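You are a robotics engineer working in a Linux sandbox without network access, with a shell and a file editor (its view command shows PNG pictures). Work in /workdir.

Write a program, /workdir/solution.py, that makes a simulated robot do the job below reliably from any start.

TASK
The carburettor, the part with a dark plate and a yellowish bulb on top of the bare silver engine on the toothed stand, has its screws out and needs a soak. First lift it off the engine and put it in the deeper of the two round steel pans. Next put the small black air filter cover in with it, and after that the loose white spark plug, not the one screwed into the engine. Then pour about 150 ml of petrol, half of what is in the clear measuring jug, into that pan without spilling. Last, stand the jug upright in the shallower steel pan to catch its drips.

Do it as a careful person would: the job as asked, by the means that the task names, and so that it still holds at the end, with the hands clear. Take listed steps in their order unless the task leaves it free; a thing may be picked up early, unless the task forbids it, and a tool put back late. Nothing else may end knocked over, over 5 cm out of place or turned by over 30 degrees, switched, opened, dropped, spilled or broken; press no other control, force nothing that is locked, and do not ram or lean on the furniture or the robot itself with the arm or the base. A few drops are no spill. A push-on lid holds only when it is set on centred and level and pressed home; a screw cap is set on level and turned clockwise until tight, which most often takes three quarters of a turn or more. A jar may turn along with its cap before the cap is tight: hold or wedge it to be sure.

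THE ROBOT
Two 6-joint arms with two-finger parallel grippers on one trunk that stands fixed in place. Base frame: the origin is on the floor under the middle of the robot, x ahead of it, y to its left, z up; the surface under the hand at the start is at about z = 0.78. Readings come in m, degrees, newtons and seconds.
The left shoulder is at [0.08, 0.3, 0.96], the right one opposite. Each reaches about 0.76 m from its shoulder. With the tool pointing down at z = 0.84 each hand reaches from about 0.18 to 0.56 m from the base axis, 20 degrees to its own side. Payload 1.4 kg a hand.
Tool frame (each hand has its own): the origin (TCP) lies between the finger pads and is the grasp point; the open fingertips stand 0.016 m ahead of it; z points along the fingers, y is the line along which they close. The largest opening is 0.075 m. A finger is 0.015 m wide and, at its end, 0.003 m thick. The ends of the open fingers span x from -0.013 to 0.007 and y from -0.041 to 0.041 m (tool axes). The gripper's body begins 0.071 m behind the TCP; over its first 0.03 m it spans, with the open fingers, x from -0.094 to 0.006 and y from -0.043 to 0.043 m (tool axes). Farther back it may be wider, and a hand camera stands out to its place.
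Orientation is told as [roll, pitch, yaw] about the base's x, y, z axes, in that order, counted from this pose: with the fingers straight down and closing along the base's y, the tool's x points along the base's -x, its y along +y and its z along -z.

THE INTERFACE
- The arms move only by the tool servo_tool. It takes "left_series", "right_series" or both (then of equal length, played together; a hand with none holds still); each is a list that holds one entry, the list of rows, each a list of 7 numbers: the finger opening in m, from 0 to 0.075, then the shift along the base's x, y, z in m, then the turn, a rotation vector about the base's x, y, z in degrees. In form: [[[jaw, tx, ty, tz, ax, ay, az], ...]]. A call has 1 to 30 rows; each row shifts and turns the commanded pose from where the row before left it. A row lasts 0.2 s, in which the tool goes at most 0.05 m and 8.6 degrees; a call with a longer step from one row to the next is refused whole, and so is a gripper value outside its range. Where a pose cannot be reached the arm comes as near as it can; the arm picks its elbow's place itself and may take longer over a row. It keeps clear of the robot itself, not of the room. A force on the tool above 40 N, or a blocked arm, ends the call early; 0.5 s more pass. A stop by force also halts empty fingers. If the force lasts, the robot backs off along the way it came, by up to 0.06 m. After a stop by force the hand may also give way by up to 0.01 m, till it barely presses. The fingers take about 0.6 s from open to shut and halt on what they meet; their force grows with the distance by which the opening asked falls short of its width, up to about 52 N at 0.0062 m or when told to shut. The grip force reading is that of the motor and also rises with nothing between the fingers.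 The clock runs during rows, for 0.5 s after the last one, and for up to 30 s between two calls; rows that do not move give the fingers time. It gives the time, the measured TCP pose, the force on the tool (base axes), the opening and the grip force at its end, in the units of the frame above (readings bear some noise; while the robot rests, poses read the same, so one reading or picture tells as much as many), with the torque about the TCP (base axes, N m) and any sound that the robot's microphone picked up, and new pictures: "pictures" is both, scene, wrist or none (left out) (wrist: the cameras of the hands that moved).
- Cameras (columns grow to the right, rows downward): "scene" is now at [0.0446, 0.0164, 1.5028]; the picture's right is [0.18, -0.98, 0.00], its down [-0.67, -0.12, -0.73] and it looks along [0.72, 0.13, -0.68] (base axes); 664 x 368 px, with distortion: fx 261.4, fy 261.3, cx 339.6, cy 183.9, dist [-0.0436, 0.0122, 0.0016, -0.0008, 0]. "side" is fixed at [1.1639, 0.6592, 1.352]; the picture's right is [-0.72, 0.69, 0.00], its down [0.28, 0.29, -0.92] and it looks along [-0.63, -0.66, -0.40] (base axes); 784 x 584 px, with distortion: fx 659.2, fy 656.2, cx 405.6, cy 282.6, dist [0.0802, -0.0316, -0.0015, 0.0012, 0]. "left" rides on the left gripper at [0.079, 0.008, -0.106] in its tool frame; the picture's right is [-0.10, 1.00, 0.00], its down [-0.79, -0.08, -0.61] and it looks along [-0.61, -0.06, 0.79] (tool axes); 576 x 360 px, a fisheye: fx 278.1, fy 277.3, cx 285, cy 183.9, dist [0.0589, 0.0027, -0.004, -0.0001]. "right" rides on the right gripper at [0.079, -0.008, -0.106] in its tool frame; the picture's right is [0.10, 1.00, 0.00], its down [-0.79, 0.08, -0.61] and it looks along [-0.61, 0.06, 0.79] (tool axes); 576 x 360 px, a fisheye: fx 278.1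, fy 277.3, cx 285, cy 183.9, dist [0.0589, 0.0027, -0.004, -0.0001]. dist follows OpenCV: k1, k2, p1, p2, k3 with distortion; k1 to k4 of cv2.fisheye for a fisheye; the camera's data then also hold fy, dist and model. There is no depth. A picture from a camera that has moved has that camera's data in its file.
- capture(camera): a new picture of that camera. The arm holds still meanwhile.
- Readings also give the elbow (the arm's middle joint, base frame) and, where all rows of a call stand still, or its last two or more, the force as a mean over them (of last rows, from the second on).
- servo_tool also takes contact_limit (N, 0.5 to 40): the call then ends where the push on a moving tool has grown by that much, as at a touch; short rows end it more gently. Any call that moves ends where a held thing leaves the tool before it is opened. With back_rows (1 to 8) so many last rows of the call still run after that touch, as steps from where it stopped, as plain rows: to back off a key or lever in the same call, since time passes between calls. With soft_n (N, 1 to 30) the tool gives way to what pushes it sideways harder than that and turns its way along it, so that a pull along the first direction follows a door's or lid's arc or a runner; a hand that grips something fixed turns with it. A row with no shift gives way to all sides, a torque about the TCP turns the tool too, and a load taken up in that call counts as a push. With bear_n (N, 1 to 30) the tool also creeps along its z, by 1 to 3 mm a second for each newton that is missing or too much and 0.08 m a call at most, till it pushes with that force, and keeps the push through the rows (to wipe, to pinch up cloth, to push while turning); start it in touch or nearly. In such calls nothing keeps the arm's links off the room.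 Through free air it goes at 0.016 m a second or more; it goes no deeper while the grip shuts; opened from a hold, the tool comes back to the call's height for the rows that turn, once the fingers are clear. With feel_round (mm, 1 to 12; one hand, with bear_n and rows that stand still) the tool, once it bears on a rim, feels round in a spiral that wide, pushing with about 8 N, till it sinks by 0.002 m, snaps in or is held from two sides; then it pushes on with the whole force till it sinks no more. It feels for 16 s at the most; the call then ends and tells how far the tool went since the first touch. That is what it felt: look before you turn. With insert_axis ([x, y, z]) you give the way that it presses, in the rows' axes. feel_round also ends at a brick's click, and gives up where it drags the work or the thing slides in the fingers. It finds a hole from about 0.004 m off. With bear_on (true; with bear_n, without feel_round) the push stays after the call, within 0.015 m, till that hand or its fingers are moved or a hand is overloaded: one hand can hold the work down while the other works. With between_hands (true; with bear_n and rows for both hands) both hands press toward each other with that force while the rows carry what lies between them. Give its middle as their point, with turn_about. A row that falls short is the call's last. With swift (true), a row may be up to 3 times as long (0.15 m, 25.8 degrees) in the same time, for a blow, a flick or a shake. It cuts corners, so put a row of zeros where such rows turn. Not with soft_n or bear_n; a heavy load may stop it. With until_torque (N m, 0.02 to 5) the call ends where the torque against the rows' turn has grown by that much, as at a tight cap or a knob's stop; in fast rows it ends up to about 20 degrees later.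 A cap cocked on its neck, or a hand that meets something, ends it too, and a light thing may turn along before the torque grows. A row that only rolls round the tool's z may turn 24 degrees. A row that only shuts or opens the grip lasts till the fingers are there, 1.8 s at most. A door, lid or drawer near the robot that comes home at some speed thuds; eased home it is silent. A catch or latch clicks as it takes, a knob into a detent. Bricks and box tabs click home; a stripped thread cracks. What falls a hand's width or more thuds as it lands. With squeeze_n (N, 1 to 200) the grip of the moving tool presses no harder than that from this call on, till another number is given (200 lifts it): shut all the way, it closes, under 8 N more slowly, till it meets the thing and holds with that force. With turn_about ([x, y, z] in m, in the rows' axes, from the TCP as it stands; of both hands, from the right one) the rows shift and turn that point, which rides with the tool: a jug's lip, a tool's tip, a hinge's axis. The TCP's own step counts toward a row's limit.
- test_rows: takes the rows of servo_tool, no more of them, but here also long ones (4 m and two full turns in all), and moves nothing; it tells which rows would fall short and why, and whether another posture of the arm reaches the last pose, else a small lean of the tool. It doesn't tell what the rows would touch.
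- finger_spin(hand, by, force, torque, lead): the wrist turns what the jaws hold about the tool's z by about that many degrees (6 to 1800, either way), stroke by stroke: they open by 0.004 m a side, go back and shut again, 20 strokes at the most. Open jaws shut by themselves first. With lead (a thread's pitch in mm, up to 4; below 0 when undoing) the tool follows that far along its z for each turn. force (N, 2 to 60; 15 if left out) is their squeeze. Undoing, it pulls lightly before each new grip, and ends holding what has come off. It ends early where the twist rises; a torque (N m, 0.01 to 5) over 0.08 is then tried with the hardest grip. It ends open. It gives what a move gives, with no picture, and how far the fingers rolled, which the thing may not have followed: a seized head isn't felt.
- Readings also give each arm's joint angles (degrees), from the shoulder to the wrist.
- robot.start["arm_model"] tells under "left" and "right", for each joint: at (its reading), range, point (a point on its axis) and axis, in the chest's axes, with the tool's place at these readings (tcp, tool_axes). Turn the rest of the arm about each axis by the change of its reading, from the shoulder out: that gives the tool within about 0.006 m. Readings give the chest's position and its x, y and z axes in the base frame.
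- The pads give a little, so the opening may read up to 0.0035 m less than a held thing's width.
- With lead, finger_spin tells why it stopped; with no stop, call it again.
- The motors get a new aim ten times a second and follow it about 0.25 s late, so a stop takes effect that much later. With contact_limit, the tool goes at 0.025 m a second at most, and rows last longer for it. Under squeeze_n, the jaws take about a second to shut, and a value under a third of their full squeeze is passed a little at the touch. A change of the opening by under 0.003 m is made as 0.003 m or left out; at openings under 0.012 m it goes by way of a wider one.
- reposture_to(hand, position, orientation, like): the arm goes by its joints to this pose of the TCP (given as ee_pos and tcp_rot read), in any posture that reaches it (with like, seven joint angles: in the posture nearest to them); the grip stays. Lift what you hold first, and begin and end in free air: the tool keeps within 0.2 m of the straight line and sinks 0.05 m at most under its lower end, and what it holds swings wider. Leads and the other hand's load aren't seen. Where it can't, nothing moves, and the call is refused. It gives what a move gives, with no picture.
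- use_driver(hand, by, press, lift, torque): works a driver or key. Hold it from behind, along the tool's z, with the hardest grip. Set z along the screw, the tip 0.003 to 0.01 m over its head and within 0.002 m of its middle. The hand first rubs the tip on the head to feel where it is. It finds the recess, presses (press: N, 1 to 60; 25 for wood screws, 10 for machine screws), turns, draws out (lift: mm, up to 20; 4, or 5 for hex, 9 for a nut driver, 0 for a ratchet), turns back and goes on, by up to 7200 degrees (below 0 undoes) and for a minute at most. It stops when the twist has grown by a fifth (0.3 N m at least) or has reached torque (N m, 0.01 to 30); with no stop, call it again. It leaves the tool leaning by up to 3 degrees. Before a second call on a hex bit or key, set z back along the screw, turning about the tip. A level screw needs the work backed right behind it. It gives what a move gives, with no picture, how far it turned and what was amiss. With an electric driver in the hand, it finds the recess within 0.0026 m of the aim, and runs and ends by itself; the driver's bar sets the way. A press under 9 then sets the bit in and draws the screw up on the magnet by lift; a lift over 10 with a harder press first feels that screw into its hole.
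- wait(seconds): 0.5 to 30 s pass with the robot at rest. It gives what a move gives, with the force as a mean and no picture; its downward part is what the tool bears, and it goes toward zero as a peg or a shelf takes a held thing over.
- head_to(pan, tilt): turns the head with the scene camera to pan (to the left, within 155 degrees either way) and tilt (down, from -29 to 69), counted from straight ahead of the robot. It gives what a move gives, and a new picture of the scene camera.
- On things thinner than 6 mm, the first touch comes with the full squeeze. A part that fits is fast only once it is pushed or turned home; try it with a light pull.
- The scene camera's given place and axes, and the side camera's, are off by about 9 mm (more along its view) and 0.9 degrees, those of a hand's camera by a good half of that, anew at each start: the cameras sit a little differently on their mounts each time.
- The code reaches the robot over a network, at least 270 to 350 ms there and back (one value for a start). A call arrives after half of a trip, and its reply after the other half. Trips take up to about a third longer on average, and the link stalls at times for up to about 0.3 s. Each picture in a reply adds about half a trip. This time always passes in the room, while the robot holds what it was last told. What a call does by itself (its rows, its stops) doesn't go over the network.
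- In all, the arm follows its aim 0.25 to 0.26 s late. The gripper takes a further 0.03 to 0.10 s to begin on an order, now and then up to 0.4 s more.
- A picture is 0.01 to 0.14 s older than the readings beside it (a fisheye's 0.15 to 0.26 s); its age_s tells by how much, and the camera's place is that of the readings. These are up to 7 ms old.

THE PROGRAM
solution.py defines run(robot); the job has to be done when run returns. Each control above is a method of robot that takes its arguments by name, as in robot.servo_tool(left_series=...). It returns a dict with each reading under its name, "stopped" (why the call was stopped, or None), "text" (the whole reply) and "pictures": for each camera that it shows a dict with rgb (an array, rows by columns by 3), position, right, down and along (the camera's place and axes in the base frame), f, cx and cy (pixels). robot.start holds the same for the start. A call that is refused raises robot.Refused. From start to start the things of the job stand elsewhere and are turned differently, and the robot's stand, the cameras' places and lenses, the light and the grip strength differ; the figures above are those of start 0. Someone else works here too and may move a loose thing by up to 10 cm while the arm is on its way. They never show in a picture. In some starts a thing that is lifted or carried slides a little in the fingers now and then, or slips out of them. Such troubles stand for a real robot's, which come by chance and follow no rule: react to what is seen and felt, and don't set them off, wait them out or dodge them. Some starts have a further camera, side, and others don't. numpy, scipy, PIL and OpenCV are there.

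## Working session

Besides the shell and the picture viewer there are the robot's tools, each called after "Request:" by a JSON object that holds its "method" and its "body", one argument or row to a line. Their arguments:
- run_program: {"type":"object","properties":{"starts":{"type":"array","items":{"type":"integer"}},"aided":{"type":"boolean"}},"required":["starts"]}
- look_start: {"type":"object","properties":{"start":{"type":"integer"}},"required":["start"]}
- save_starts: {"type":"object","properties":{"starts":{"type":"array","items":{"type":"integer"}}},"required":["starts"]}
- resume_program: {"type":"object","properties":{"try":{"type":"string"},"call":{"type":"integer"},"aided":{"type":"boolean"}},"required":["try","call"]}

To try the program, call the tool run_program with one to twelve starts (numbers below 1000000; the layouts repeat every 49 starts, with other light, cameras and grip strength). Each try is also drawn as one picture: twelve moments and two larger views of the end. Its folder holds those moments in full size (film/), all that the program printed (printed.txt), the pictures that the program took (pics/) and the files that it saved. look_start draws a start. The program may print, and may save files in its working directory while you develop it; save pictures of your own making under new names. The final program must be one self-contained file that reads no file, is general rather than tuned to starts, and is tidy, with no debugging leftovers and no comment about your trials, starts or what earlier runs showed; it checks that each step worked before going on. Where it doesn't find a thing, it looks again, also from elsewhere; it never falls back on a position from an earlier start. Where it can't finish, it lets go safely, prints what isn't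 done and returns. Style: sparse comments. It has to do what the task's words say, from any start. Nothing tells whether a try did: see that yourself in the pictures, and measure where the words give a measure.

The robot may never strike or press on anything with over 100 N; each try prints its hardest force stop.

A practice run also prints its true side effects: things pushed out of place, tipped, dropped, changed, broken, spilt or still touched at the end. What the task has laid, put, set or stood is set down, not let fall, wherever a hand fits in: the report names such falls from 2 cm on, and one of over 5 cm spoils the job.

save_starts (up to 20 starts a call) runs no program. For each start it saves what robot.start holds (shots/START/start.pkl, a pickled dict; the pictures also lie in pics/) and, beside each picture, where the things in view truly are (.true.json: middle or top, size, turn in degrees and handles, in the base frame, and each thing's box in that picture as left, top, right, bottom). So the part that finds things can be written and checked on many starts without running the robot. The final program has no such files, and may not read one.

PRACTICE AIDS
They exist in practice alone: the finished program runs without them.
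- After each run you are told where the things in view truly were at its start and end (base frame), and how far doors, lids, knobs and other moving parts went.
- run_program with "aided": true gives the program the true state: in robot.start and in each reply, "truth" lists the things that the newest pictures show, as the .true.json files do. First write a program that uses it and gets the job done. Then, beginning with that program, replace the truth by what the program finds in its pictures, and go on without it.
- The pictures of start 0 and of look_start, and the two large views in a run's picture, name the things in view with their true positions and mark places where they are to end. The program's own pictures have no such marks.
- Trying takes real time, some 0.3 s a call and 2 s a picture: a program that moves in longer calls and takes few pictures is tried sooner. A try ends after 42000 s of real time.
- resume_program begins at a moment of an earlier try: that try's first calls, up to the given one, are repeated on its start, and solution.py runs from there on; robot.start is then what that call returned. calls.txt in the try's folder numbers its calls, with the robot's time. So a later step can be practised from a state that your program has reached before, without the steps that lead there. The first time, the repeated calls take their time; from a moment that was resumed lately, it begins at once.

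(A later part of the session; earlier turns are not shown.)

```bash
cd /workdir && ls && wc -l src/* && ls tools && ls -d */ | head -50
```

```text
drops.json
exp
map.pkl
mode.txt
old
pics
prep.pkl
runs
shots
solution.py
src
start0
tools
v
  246 src/a_geom.py
  283 src/b_calib.py
  144 src/c_arm.py
  190 src/d_plan.py
  295 src/e_fit.py
  114 src/f_things.py
  225 src/g_scene.py
  583 src/h_job.py
 2080 total
build.py
data.py
dev.py
f1.py
f2.py
fake.py
fitmodel.py
g1.py
g2.py
h1.py
hd.py
hv.py
inh.py
lay.py
learn.py
logio.py
ls.py
mkexp.sh
mkmap.py
mont.py
notes.py
p1.py
p2.py
p3.py
p4.py
p5.py
p6.py
par.sh
prep.py
s1.py
s2.py
s3.py
s4.py
s5.py
s6.py
shapes.py
sim.py
sub.py
tball.py
tcal.py
tik.py
tips.py
tips2.py
tops.py
tr.py
wet.py
wristcal.py
exp/
old/
pics/
runs/
shots/
src/
start0/
tools/
v/
```

```bash
cd /workdir && cat src/h_job.py
```

```text
from g_scene import *
POUR_ML = 150.0
LIP_OUT = 0.053
# The pads lie along the handle's bar, which slopes outwards a little.
HANDLE = pose(rot(Y * math.radians(2.6)) @ tool_axes(90, 66), (0.0945, 0.005, 0.078))
# bearing, distance and height of the tool from the arm's foot; its azimuth, lean and roll
SURVEY = [(25, 0.42, 0.99, 0, 8, 0), (35, 0.47, 0.985, 10, 8, 70), (20, 0.50, 1.03, 0, 28, -10),
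          (30, 0.38, 1.0, -25, 12, -70), (45, 0.44, 0.985, -15, 0, 30), (22, 0.40, 1.02, 25, 18, 40),
          (28, 0.42, 0.985, -10, 20, -45), (15, 0.36, 0.99, 0, 35, 0)]


def required(result, reason):
    if result is None:
        raise Trouble(reason)
    return result


class Worker:
    """Moving about, looking for things and picking them up."""

    def __init__(self, robot):
        self.rig = Rig(robot)
        self.cal, self.scene = self.rig.cal, Scene(self.rig)
        self.overview = None

    def reach(self, arm, T, margin=0.025):
        arm.own = np.zeros(6)
        for margin in (margin, margin, 0.012, 0.006):
            path = self.scene.route(arm, self.cal.joints_for(arm.side, T), margin)
            if path is not None and arm.play(path):
                return True
        return False

    def go(self, arm, T, margin=0.025):
        if arm.holds("jug"):
            self.carry(arm, T)
        elif not self.reach(arm, T, margin):
            raise Trouble("no free way for the arm")

    def carry(self, arm, T):
        """Takes the jug to a pose without tipping it, no higher than it must go."""
        arm.own = np.zeros(6)
        here, options = arm.tool, []
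        for rise, aside in itertools.product(np.arange(0, 0.15, 0.02), square(0.06, 0.06)):
            z = max(here[2, 3], T[2, 3]) + rise
            A, B = (pose(P[:3, :3], np.r_[P[:2, 3], z]) for P in (here, T))
            stops = [here, A, shifted(blend(A, B, 0.5), aside), B, T]
            poses = [blend(P, Q, s) for P, Q in (stops[1:3], stops[2:4]) for s in np.linspace(0, 1, 9)]
            options.append((100 * rise + 50 * np.linalg.norm(aside), poses, stops))
        stops = required(self.scene.choose(arm, options, touch=("bench",), room=0.5, least=0.008), "no way for the jug")
        arm.follow(np.vstack([line(A, B) for A, B in zip(stops, stops[1:])]))

    def withdraw(self, arm, far=0.06, rises=(0, 0.25, 0.5, 0.75, 1)):
        """Draws the hand back, or up, by the way that leaves it most room."""
        here = arm.tool
        paths = [line(here, shifted(here, far * unit(rise * UP - (1 - rise) * here[:3, 2]))) for rise in rises]
        gaps = [self.scene.clearance(arm, self.cal.joints_for(arm.side, path)) for path in paths]
        k = np.argmax([np.minimum(g, 0.004).sum() for g in gaps])
        if gaps[k][0] > -1:
            arm.follow(paths[k][gaps[k] > -1], 0.008)

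    @staticmethod
    def parked(arm):
        if arm.load:
            return shifted(arm.load.origin, UP * 0.035)
        out = np.sign(arm.foot[1])
        return pose(tool_axes(60 * out, 10), np.r_[arm.foot[:2], 1.03] + heading(60 * out) * 0.25)

    def park(self, but=None):
        for arm in self.rig.arms:
            if arm is not but and gap(arm.tool, self.parked(arm))[0] > 0.05:
                self.go(arm, self.parked(arm))

    def clear_the_view(self):
        for arm in self.rig.arms:
            start = arm.read
            raised = [pose(rot(-Y * lean) @ start[:3, :3], np.r_[start[:2, 3] - (0.015, 0), max(start[2, 3], 1.01)])
                      for lean in np.radians(np.arange(0, 40, 2))]
            q = arm.chain.solve(np.array(raised))
            q = q[np.argmax(arm.chain.room(q) > 3)]
            arm.play(np.vstack([np.linspace(arm.q, q, 6)[1:], np.linspace(q, arm.chain.solve(self.parked(arm)), 14)]))

    def survey(self):
        """Calibrates the cameras and arms from above everything but the engine."""
        scene, cal = self.scene, self.cal
        cal.overview = scene.look(*AHEAD)
        scene.note("carb", required(next(iter(scene.guesses("carb", cal.overview)), None), "no engine in sight"))
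        scene.things["clutter"] = (np.eye(4), [("box", (0.2, -1, 0), (1.5, 1, BENCH + 0.135))])
        for arm in self.rig.arms:
            out = np.sign(arm.foot[1])
            for swing, far, z, turn, lean, roll in SURVEY:
                options = [(0.3 * aside + 0.2 * more, [T], T) for aside in (0, 12, 25, 40) for more in (0, 7, 14)
                           for way in [out * (swing - 25 + aside)]
                           for T in [pose(tool_axes(way + out * turn, lean + more, out * roll),
                                          np.r_[arm.foot[:2], z] + heading(way) * far)]
                           if scene.distance(T[:3, 3], ("clutter",)) > 0.12]
                T = scene.choose(arm, options, least=0.035)
                if T is not None:
                    self.go(arm, T, 0.04)
                    cal.shots[arm.side].append(arm.shoot())
            self.go(arm, self.parked(arm), 0.04)
        if min(cal.solve().values()) < 3:
            raise Trouble("the hands' pictures do not match the head's")
        scene.find_edge(cal.overview)
        for name in KINDS:
            for guess in scene.guesses(name, cal.overview)[:1]:
                scene.note(name, guess)
        del scene.things["clutter"]

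    def look_at(self, arm, point, far, sides=(-35, 0, 35)):
        """Pictures of a place from several sides."""
        shots = []
        for side in sides:
            options = [(0.2 * abs(lean - 12) + 60 * more + 0.3 * abs(side - turn), [T], T)
                       for lean in range(-4, 62, 8) for more in (0, 0.04, 0.08, 0.14) for turn in {side, side / 2}
                       for T in [aimed(point, far + more, bearing(point - arm.foot) + turn, lean)]]
            T = self.scene.choose(arm, options, least=0.025)
            if T is not None and self.reach(arm, T):
                shots.append(arm.shoot())
        if shots:
            self.cal.learn(shots)
        return shots

    def nearer_arm(self, point):
        return min(self.rig.arms, key=lambda arm: np.linalg.norm(point - arm.foot))

    def inspect(self, name, guess, arm):
        """The score and pose of a thing, from close pictures of the place where it may be."""
        shape = KINDS[name].shape
        for _ in range(2):
            point, shots = apply(guess, shape.middle), []
            if not any(other.load for other in self.rig.arms):
                looker = arm or self.nearer_arm(point)
                self.park(but=looker)
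                shots = self.look_at(looker, point, 0.21 + 0.8 * shape.radius)
            score, guess = self.scene.identify(name, shots, self.overview, guess)
            if score < 0.4 * KINDS[name].sure or np.linalg.norm(apply(guess, shape.middle) - point) < 0.05:
                break
        return score, guess

    def seek(self, name, arm=None):
        """Searches the head's pictures for a thing and checks the likeliest places from close by."""
        scene, sure = self.scene, KINDS[name].sure
        found = []
        for head, count, enough in ((AHEAD, 1, 1), (AHEAD, 3, LIKELY), ((20, 48), 3, LIKELY), ((-20, 48), 3, LIKELY)):
            self.park()
            self.overview = scene.look(*head)
            for guess in scene.guesses(name, self.overview)[:count]:
                found.append(self.inspect(name, guess, arm))
                if found[-1][0] > sure:
                    break
            score, T = best_of(found)
            if score > enough * sure:
                scene.note(name, T)
                return True
        return False

    def find(self, name, arm=None):
        if not self.seek(name, arm):
            raise Trouble(f"the {KINDS[name].label} is nowhere to be seen")

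    def take(self, arm, name, grasp, width, opening, stops=(0.09, 0.045), lift=0.05):
        """Closes in on a thing, looking again on the way, grips it and lifts it. The grasp is in the thing's axes."""
        scene, kind = self.scene, KINDS[name]
        arm.grip(opening)
        self.go(arm, back(scene.where(name) @ grasp, stops[0]), 0.02)
        for far in stops:
            T = back(scene.where(name) @ grasp, far)
            arm.slide(T)
            arm.settle(T)
            if scene.track(name, arm.sight(), scene.look()):
                raise Trouble(f"the {kind.label} has been moved")
        T = scene.where(name) @ grasp
        arm.slide(back(T, 0.028), 0.006)
        arm.settle(back(T, 0.028), 0.008)
        arm.slide(T, 0.006)
        arm.settle(T, 0.003)
        if gap(arm.tool, T)[0] > 0.008:
            raise Trouble(f"the fingers met something on their way to the {kind.label}")
        if name in PARTS:
            scene.before[name] = self.overview
        self.close_on(arm, width)
        H = inv(arm.tool) @ scene.where(name)
        H[1, 3] -= apply(H, grasp[:3, 3])[1]
        arm.load = Load(name, kind.shape.skin(kind.shape.radius / 4), H, arm.tool)
        scene.things[name] = (scene.where(name), [])
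        arm.slide(shifted(arm.tool, UP * lift), 0.008)

    def close_on(self, arm, width):
        """Shuts the fingers. Where their tips catch on something wider, they take hold a little farther back."""
        opening = arm.jaw
        for retreat in (0, 0.004, 0.004):
            if retreat:
                arm.grip(opening)
                arm.slide(back(arm.tool, retreat), 0.002)
            arm.grip(0)
            self.rig.call("wait", seconds=0.6)
            if arm.width < width + 0.005:
                break
        if arm.empty or abs(arm.width - width) > 0.014:
            raise Trouble("the fingers have no proper hold")

    def check_hold(self, arm, shots):
        """Updates the held thing's pose. Tells whether it has slid. The fingers hide too much of the plug."""
        shape, old, H = KINDS[arm.load.name].shape, arm.held, arm.load.pose
        if shape is JUG:
            H = in_hand(shape, shots, H, roll=0)
            H = pose(rot(Z * (HANDLE[2, 1] - H[1, 2]) / H[0, 2])) @ H
        elif shape is not PLUG:
            H = in_hand(shape, shots, H)
        arm.load = arm.load._replace(pose=H)
        return np.linalg.norm(arm.held - old, axis=1).mean() > 0.005

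    def lower_into(self, arm, pan, plan, hover, short=0.012):
        """Takes the held thing over a pan, checks that neither has shifted, and lowers it. Tells whether it is down."""
        scene = self.scene
        if pan in scene.lost:
            self.find(pan)
        for _ in range(5):
            P = plan(arm) @ arm.load.pose
            offset = P[:3, 3] - scene.where(pan)[:3, 3]
            above = shifted(P, UP * hover) @ inv(arm.load.pose)
            self.go(arm, above)
            arm.settle(above)
            shot = arm.sight()
            if not (self.check_hold(arm, [shot]) | scene.track(pan, shot, scene.look())):
                break
        else:
            raise Trouble("things keep shifting")
        T = pose(P[:3, :3], scene.where(pan)[:3, 3] + offset) @ inv(arm.load.pose)
        arm.slide(shifted(T, UP * hover), 0.008)
        arm.slide(shifted(T, UP * hover / 2), 0.008)
        arm.settle(shifted(T, UP * hover / 2), 0.008)
        arm.slide(T, 0.004)
        arm.settle(T, 0.004)
        if gap(arm.tool, T)[0] > short:
            arm.slide(shifted(arm.tool, UP * hover), 0.008)
            return False
        return True

    def release(self, arm, opening):
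        self.scene.note(arm.load.name, arm.tool @ arm.load.pose)
        arm.grip(opening)

    def recover(self):
        """Opens hands that have lost their load, and backs the hands away from what they are near."""
        scene = self.scene
        self.rig.call("wait", seconds=1.5)
        for arm in self.rig.arms:
            if arm.load and arm.empty:
                scene.note(arm.load.name, scene.lowered(arm.tool @ arm.load.pose, arm.load.points))
                arm.load = None
            if not arm.load and arm.jaw == 0:
                arm.grip(arm.width + 0.016)
            if arm.holds("jug"):
                self.right_the_jug(arm)
            elif gap(arm.tool, self.parked(arm))[0] > 0.05:
                self.withdraw(arm)

    def right_the_jug(self, arm):
        P = arm.tool @ arm.load.pose
        R = rot(np.cross(P[:3, 2], UP) / np.sinc(math.acos(min(P[2, 2], 1)) / np.pi)) @ P[:3, :3]
        upright = pose(R, np.r_[P[:2, 3], max(P[2, 3], BENCH + (0.08 if P[2, 2] < 0.99 else 0.03))])
        arm.follow(line(P, upright) @ inv(arm.load.pose))


class Job(Worker):
    """The steps of the task. Each can be begun again after trouble."""

    def __init__(self, robot):
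        super().__init__(robot)
        self.full = self.left_over = self.steepest = None

    def pinch_for(self, arm, name):
        """A grasp of a part as it lies, and its width; it leans as the arm will have to over the deep pan."""
        scene, kind = self.scene, KINDS[name]
        P, tin = scene.where(name), scene.where("tin")[:3, 3]
        leans = np.arange(40 if name == "carb" else 30, 56, 5)
        q = self.cal.joints_for(arm.side, [pose(tool_axes(bearing(tin - arm.foot), a), tin + UP * 0.06) for a in leans])
        wanted = leans[np.minimum(arm.chain.room(q), 20).argmax()]
        tips = oblong(-0.002, -kind.opening / 2, 0.007, kind.opening / 2, 0.016)
        floor = scene.ground(name, P)[2] + 0.0045
        options = []
        for pinch, sign, roll, yaw in itertools.product(kind.pinches, (1, -1), (0, -5, 5, -10, 10),
                                                        (0, -10, 10, -20, 20, -35, 35)):
            axes = facing(sign * P[:3, :3] @ pinch.axis)
            axes = rot_z(yaw) @ rot(axes[:, 0] * math.radians(roll)) @ axes[:, [1, 2, 0]]
            pitched = axes @ turns(Y, np.radians(range(0, 360, 5)))
            for R in pitched[pitched[:, 2, 2] < -0.55]:
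                T = pose(R, apply(P, pinch.point) - R @ (0.002, 0, 0.003))
                rise = max(0, floor - apply(T, tips)[:, 2].min())
                if rise < 0.012:
                    T = shifted(T, UP * rise)
                    extra = math.degrees(math.atan2(-R[2, 0], -R[2, 2])) - wanted
                    total = (pinch.cost + 200 * rise + (0.8 if name == "carb" or extra < -8 else 0.25) * abs(extra)
                             + 0.5 * abs(roll) + 0.04 * yaw ** 2 + 10 * abs(R[2, 1]))
                    options.append((total, [back(T, d) for d in (0, 0.02, 0.05, 0.09)] + [shifted(T, UP * 0.05)],
                                    (inv(P) @ T, pinch.width)))
        return scene.choose(arm, options, kind.opening, touch=("bench",) + PARTS + ("engine",) * (name == "carb"))

    def berth(self, arm):
        """The tool's pose that sets the held part down low and steady in the deep pan."""
        scene, name, H = self.scene, arm.load.name, arm.load.pose
        kind, tin = KINDS[name], scene.where("tin")[:3, 3]
        cell, half = 0.002, 0.14
        spare = np.hypot(*np.mgrid[-3:4, -3:4]) < (1.6 if name == "plug" else 3.2)
        tops = ndimage.grey_dilation(scene.relief(tin, half, cell), footprint=spare)
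        fingers = thinned(np.vstack([filled(part) for part in finger_outline(self.slack(arm))[:2]]), 0.006)
        centre = apply(H, (-0.006, 0.008, 0.02) if name == "carb" else kind.shape.middle)
        points = np.vstack([apply(H, kind.shape.skin(0.007)), fingers]) - centre
        carb = scene.where("carb")
        spots = square(0.063 if name == "plug" else 0.03, 0.003)[:, :2]
        aim = tin if name == "carb" else apply(carb, (0.006, -0.002 if carb[2, 2] > 0.9 else 0.012, 0.02))
        astray = 500 * np.linalg.norm(spots + tin[:2] - aim[:2], axis=1) * (name != "plug")
        astray[np.linalg.norm(spots, axis=1) > 0.063] = 1000
        tips = (0, -8, 8, -18, 18) if name == "carb" else (0, -12, 12, -25, 25, -40, 40)
        tries = [(np.hypot(x, y), rot_z(yaw) @ rot(np.radians((x, y, 0))) @ rest[:3, :3])
                 for rest in kind.rests for yaw in range(0, 360, 10 if name == "carb" else 20)
                 for x, y in itertools.product(tips if rest is kind.rests[0] or rest is kind.rests[-1] else [0], repeat=2)]
        q = self.cal.joints_for(arm.side, [pose(M @ H[:3, :3].T, tin + UP * 0.05) for _, M in tries])
        options = []
        for (tip, M), room in zip(tries, arm.chain.room(q)):
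            R = M @ H[:3, :3].T
            if room < 3 or R[2, 2] > -0.5:
                continue
            turned = points @ R.T
            cells = np.clip(np.round((turned[:, :2] + spots[:, None] + half) / cell).astype(int), 0, len(tops) - 1)
            heights = (tops[cells[..., 0], cells[..., 1]] - turned[:, 2]).max(1) + 0.002
            costs = 1000 * (heights - BENCH) + astray
            if name == "carb":
                costs += tip + 30 * (M[2, 2] < 0.8) + 0.15 * abs(wrap(bearing(M[:, 1]) + 80))
            elif name == "cover":
                costs += 0.2 * tip + 10 * abs(M[:, 0] @ carb[:3, 1])
            for k in np.argsort(costs)[:2]:
                T = pose(R, np.r_[tin[:2] + spots[k], heights[k]] - R @ centre)
                options.append((costs[k], [T, shifted(T, UP * 0.07)], T))
        return required(scene.choose(arm, options, self.slack(arm), touch=("bench", "tin") + PARTS),
                        "no way to reach into the deep pan")

    @staticmethod
    def slack(arm):
        return min(JAW, 1.15 * arm.width + 0.004)

    def transfer(self, name):
        scene, kind = self.scene, KINDS[name]
        arm = next((arm for arm in self.rig.arms if arm.load), None)
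        if arm is None:
            if name in scene.before:
                self.find("tin", self.rig.left)
            seen = self.seek(name)
            if scene.in_tin(name) and name in scene.before:
                return
            if not seen:
                raise Trouble(f"the {kind.label} is nowhere to be seen")
            arm = self.nearer_arm(scene.middle(name))
            grasp, width = required(self.pinch_for(arm, name), f"no way to grip the {kind.label}")
            self.take(arm, name, grasp, width, kind.opening)
            self.check_hold(arm, [arm.shoot()])
        if not any(self.lower_into(arm, "tin", self.berth, 0.07, short) for short in (0.012, 0.03)):
            raise Trouble("something is in the way over the deep pan")
        self.release(arm, self.slack(arm))
        self.withdraw(arm, 0.07, rises=[1])
        shots = self.look_at(arm, scene.middle(name), 0.22, (-25, 25))
        score, T = fit(kind.shape, shots, scene.where(name), 0.008, 15, blocked=scene.hiding(name), floor=BENCH)
        if score > LIKELY * kind.sure:
            scene.note(name, T)
        elif score < 0.3 * kind.sure or name != "plug":
            self.seek(name)
        if not scene.in_tin(name):
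            raise Trouble(f"the {kind.label} has not stayed in the deep pan")

    def handle_room(self, arm, P):
        """Degrees of joint room for taking a jug at this pose by its handle, or 0."""
        T = P @ HANDLE
        q = self.cal.joints_for(arm.side, [T, back(T, 0.08), shifted(T, UP * 0.08)])
        room = arm.chain.room(q).min()
        return room if room > 8 and self.scene.clearance(arm, q, 0.03, ("jug",)).min() > 0.01 else 0

    def turn_jug(self, arm):
        """Takes the jug by its rim and turns it, just off the bench, so that its handle comes within reach."""
        P, angles = self.scene.where("jug"), np.arange(-240, 241, 10)
        for shift in sorted(square(0.1, 0.05), key=np.linalg.norm):
            rooms = np.array([self.handle_room(arm, shifted(P, shift) @ pose(rot_z(a))) for a in angles])
            rooms = ndimage.minimum_filter1d(rooms, 3)
            if rooms.any() and P[0, 3] + shift[0] > min(self.scene.edge + 0.05, P[0, 3] - 0.001):
                break
        else:
            raise Trouble("the jug's handle is out of reach")
        options = []
        for angle, room in zip(angles, rooms):
            path = np.array([shifted(P, s * shift + UP * 0.016) @ pose(rot_z(s * angle)) for s in np.linspace(0, 1, 10)])
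            cost = np.abs(angles[rooms > 0] - angle).min() + 0.03 * abs(angle) - 0.3 * min(room, 30)
            for at, sign, flip, lean in itertools.product((50, 70, 90, 110, 130), (1, -1), (90, -90), (0, 10, 20, 30)):
                grasp = pose(rot(heading(sign * at + 90) * math.radians(5)) @ tool_axes(sign * at + flip, lean),
                             heading(sign * at) * 0.058 + UP * 0.137)
                poses = path @ grasp
                options.append((cost + 0.1 * lean, [back(poses[0], 0.06), *poses, back(poses[-1], 0.06)],
                                (grasp, inv(poses[0]) @ poses)))
        grasp, moves = required(self.scene.choose(arm, options, 0.036, touch=("jug",)), "no way to turn the jug")
        self.take(arm, "jug", grasp, 0.005, 0.036, stops=(0.07, 0.045), lift=0.018)
        path = shifted(arm.load.origin, UP * 0.016) @ moves
        arm.follow(np.vstack([line(A, B) for A, B in zip(path, path[1:])]))
        arm.settle(path[-1], 0.01)
        self.set_down(arm, shifted(path[-1], -UP * 0.016))

    def set_down(self, arm, T):
        arm.slide(T, 0.004)
        arm.settle(T, 0.004)
        self.release(arm, arm.width + 0.018)
        self.withdraw(arm)

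    def hold_jug(self):
        """Makes sure that the right hand has the jug by its handle."""
        arm = self.rig.right
        if arm.load and gap(inv(arm.load.pose), HANDLE)[0] > 0.05:
            self.put_back(arm)
        for _ in range(4):
            if arm.load:
                return arm
            self.find("jug", arm)
            if self.handle_room(arm, self.scene.where("jug")):
                self.take(arm, "jug", HANDLE, 0.0095, 0.03, stops=(0.08, 0.045), lift=0.035)
                self.check_hold(arm, [arm.shoot()])
            else:
                self.turn_jug(arm)
        raise Trouble("the jug's handle does not come within reach")

    def tilted(self, azimuth, tilts):
        """Poses of the jug with its lip towards the deep pan, as low as the pan and what is in it allow."""
        skin, tin = JUG.skin(0.008), self.scene.where("tin")[:3, 3]
        poses = []
        for tilt in tilts:
            R, early = rot_z(azimuth + 180) @ rot(-Y * math.radians(tilt)), max(0, 1 - tilt / 45)
            P = pose(R, tin + UP * 0.22 - heading(azimuth) * (LIP_OUT + 0.035 * early) - R @ SPOUT)
            poses.append(self.scene.lowered(P, skin, 0.012 + 0.008 * early, ("engine", "trunk")))
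        return np.array(poses)

    def pouring_side(self, arm):
        """The way to pour so that the petrol falls into a gap and not onto the parts."""
        tin, cell = self.scene.where("tin")[:3, 3], 0.002
        tops = ndimage.gaussian_filter(self.scene.relief(tin, 0.06, cell), 4)
        options = []
        for azimuth in range(60, 181, 10):
            i, j = np.round((0.06 - heading(azimuth)[:2] * (LIP_OUT - 0.01)) / cell).astype(int)
            options.append((0.05 * abs(azimuth - 120) + 500 * (tops[i, j] - BENCH),
                            self.tilted(azimuth, (0, 20, 40, 60, 78)) @ inv(arm.load.pose), azimuth))
        return required(self.scene.choose(arm, options, touch=("bench", "tin") + PARTS), "no way to pour")

    def gauge(self, arm, azimuth, tilts):
        """Reads the volume in the jug from its surface at a few tilts."""
        shots = []
        for tilt in tilts:
            self.tilt_to(arm, azimuth, tilt)
            self.rig.call("wait", seconds=0.5)
            shots.append(arm.shoot())
        self.check_hold(arm, shots)
        volumes = [volume for score, volume in (petrol_in(shot, arm.load.pose) for shot in shots) if score > 0.2]
        volumes = [volume for volume in volumes if abs(volume - np.median(volumes)) < 14]
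        return required(np.mean(volumes) if len(volumes) > 1 else None, "the petrol's level does not show")

    @staticmethod
    def tilt_of(arm):
        P = arm.tool @ arm.load.pose
        return math.degrees(math.atan2(P[2, 0], P[2, 2]))

    def tilt_to(self, arm, azimuth, tilt, step=0.012, turn=3.0):
        start = self.tilt_of(arm)
        poses = self.tilted(azimuth, np.linspace(start, tilt, int(abs(tilt - start) / 3) + 2)[1:]) @ inv(arm.load.pose)
        arm.follow(poses, step, turn)
        return poses[-1]

    def pour(self):
        scene = self.scene
        if not self.rig.right.load:
            self.find("dish", self.rig.right)
            self.find("tin", self.rig.right)
        elif "tin" in scene.lost:
            self.find("tin")
        arm = self.hold_jug()
        azimuth = self.pouring_side(arm)
        self.go(arm, self.tilted(azimuth, [0])[0] @ inv(arm.load.pose))
        if scene.track("tin", arm.shoot(), scene.look()):
            raise Trouble("the deep pan has been moved")
        volume = self.gauge(arm, azimuth, (20, 30, 40))
        self.full = self.full or volume
        wanted = self.full - (POUR_ML + self.full / 2) / 2
        for _ in range(4):
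            if volume < wanted + 14:
                break
            # Near the end each further degree pours about 14 ml.
            self.steepest = (71 + (150 - wanted) / 14 if self.steepest is None
                             else self.steepest + min((volume - wanted) / 16, 3))
            arm.settle(self.tilt_to(arm, azimuth, 50))
            shot = arm.shoot()
            if scene.track("tin", shot, scene.look()):
                raise Trouble("the deep pan has been moved")
            self.check_hold(arm, [shot])
            arm.settle(self.tilt_to(arm, azimuth, 53 + max(0, 300 - volume) / 16), 0.012)
            self.tilt_to(arm, azimuth, self.steepest - 2, 0.002, 0.3)
            self.tilt_to(arm, azimuth, self.steepest, 0.001, 0.25)
            self.rig.call("wait", seconds=2.5)
            volume = self.gauge(arm, azimuth, (45, 35, 25))
        self.tilt_to(arm, azimuth, 0)
        self.left_over = volume
        if volume > wanted + 25:
            raise Trouble("too little has come out")

    def dish_pose(self, arm):
        """The tool's pose that stands the jug in the shallow pan; a far pan is reached with the jug leaning a little."""
        dish, H = self.scene.where("dish")[:3, 3], arm.load.pose
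        away, now = unit((dish - arm.foot) * (1, 1, 0)), bearing((arm.tool @ H)[:3, 0])
        options = []
        for yaw, lean, short in itertools.product(range(-120, 121, 5), np.radians((0, 4, 8, 12, 15)), (0, 0.006, 0.012)):
            T = pose(rot(np.cross(away, UP) * lean) @ rot_z(now + yaw),
                     dish + UP * (0.015 + 0.047 * math.sin(lean)) - away * short) @ inv(H)
            options.append((60 * lean + 600 * short + 0.02 * abs(yaw), [T, shifted(T, UP * 0.045), back(T, 0.04)], T))
        return required(self.scene.choose(arm, options, touch=("bench", "dish"), room=1),
                        "the shallow pan is out of reach")

    def jug_in_dish(self, arm):
        scene = self.scene
        dish = scene.where("dish")
        shots = self.look_at(arm, apply(dish, UP * 0.07), 0.3, (-20, 20))
        self.park()
        views = shots + [scene.look(*AHEAD)]
        score, P = fit(JUG, views, scene.where("jug"), 0.008, (8, 8, 10), blocked=scene.hiding("jug"))
        scene.note("jug", P)
        return score > 0.5 * KINDS["jug"].sure and np.hypot(*(P - dish)[:2, 3]) < 0.03 and P[2, 2] > 0.985

    def stand_jug(self):
        arm = self.hold_jug()
        if not self.lower_into(arm, "dish", self.dish_pose, 0.045):
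            raise Trouble("something is in the way over the shallow pan")
        self.release(arm, 0.026)
        P = self.scene.where("jug")
        self.scene.note("jug", pose(rot_z(bearing(P[:3, 0])), self.scene.ground("jug", P)))
        self.withdraw(arm, 0.045)
        if not self.jug_in_dish(arm):
            raise Trouble("the jug does not stand upright in the shallow pan")

    def put_back(self, arm):
        self.go(arm, self.parked(arm))
        self.set_down(arm, arm.load.origin)

    def attempt(self, step, tries):
        """Gives what went wrong last, or None."""
        reason = None
        for _ in range(tries):
            try:
                if reason:
                    self.recover()
                step()
                return None
            except Trouble as trouble:
                reason = str(trouble)
                print(f"Trouble: {reason}")
        return reason

    def finish(self):
        for arm in self.rig.arms:
            if arm.load:
                self.put_back(arm)
        self.park()


def run(robot):
    job = Job(robot)
    steps = [("raise the hands", job.clear_the_view, 2),
             ("look the bench over", job.survey, 2),
             ("find the deep pan", lambda: job.find("tin", job.rig.left), 2),
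             *((f"put the {KINDS[name].label} in the deep pan", lambda name=name: job.transfer(name), 6)
               for name in PARTS),
             ("pour the petrol", job.pour, 5),
             ("stand the jug in the shallow pan", job.stand_jug, 4)]
    for k, (_, step, tries) in enumerate(steps):
        reason = job.attempt(step, tries)
        if reason:
            print(f"Not done ({reason}): " + "; ".join(text for text, _, _ in steps[k:]))
            job.attempt(job.recover, 1)
            break
    else:
        print(f"Done; poured about {job.full - job.left_over:.0f} of {job.full:.0f} ml.")
    job.attempt(job.finish, 3)
```

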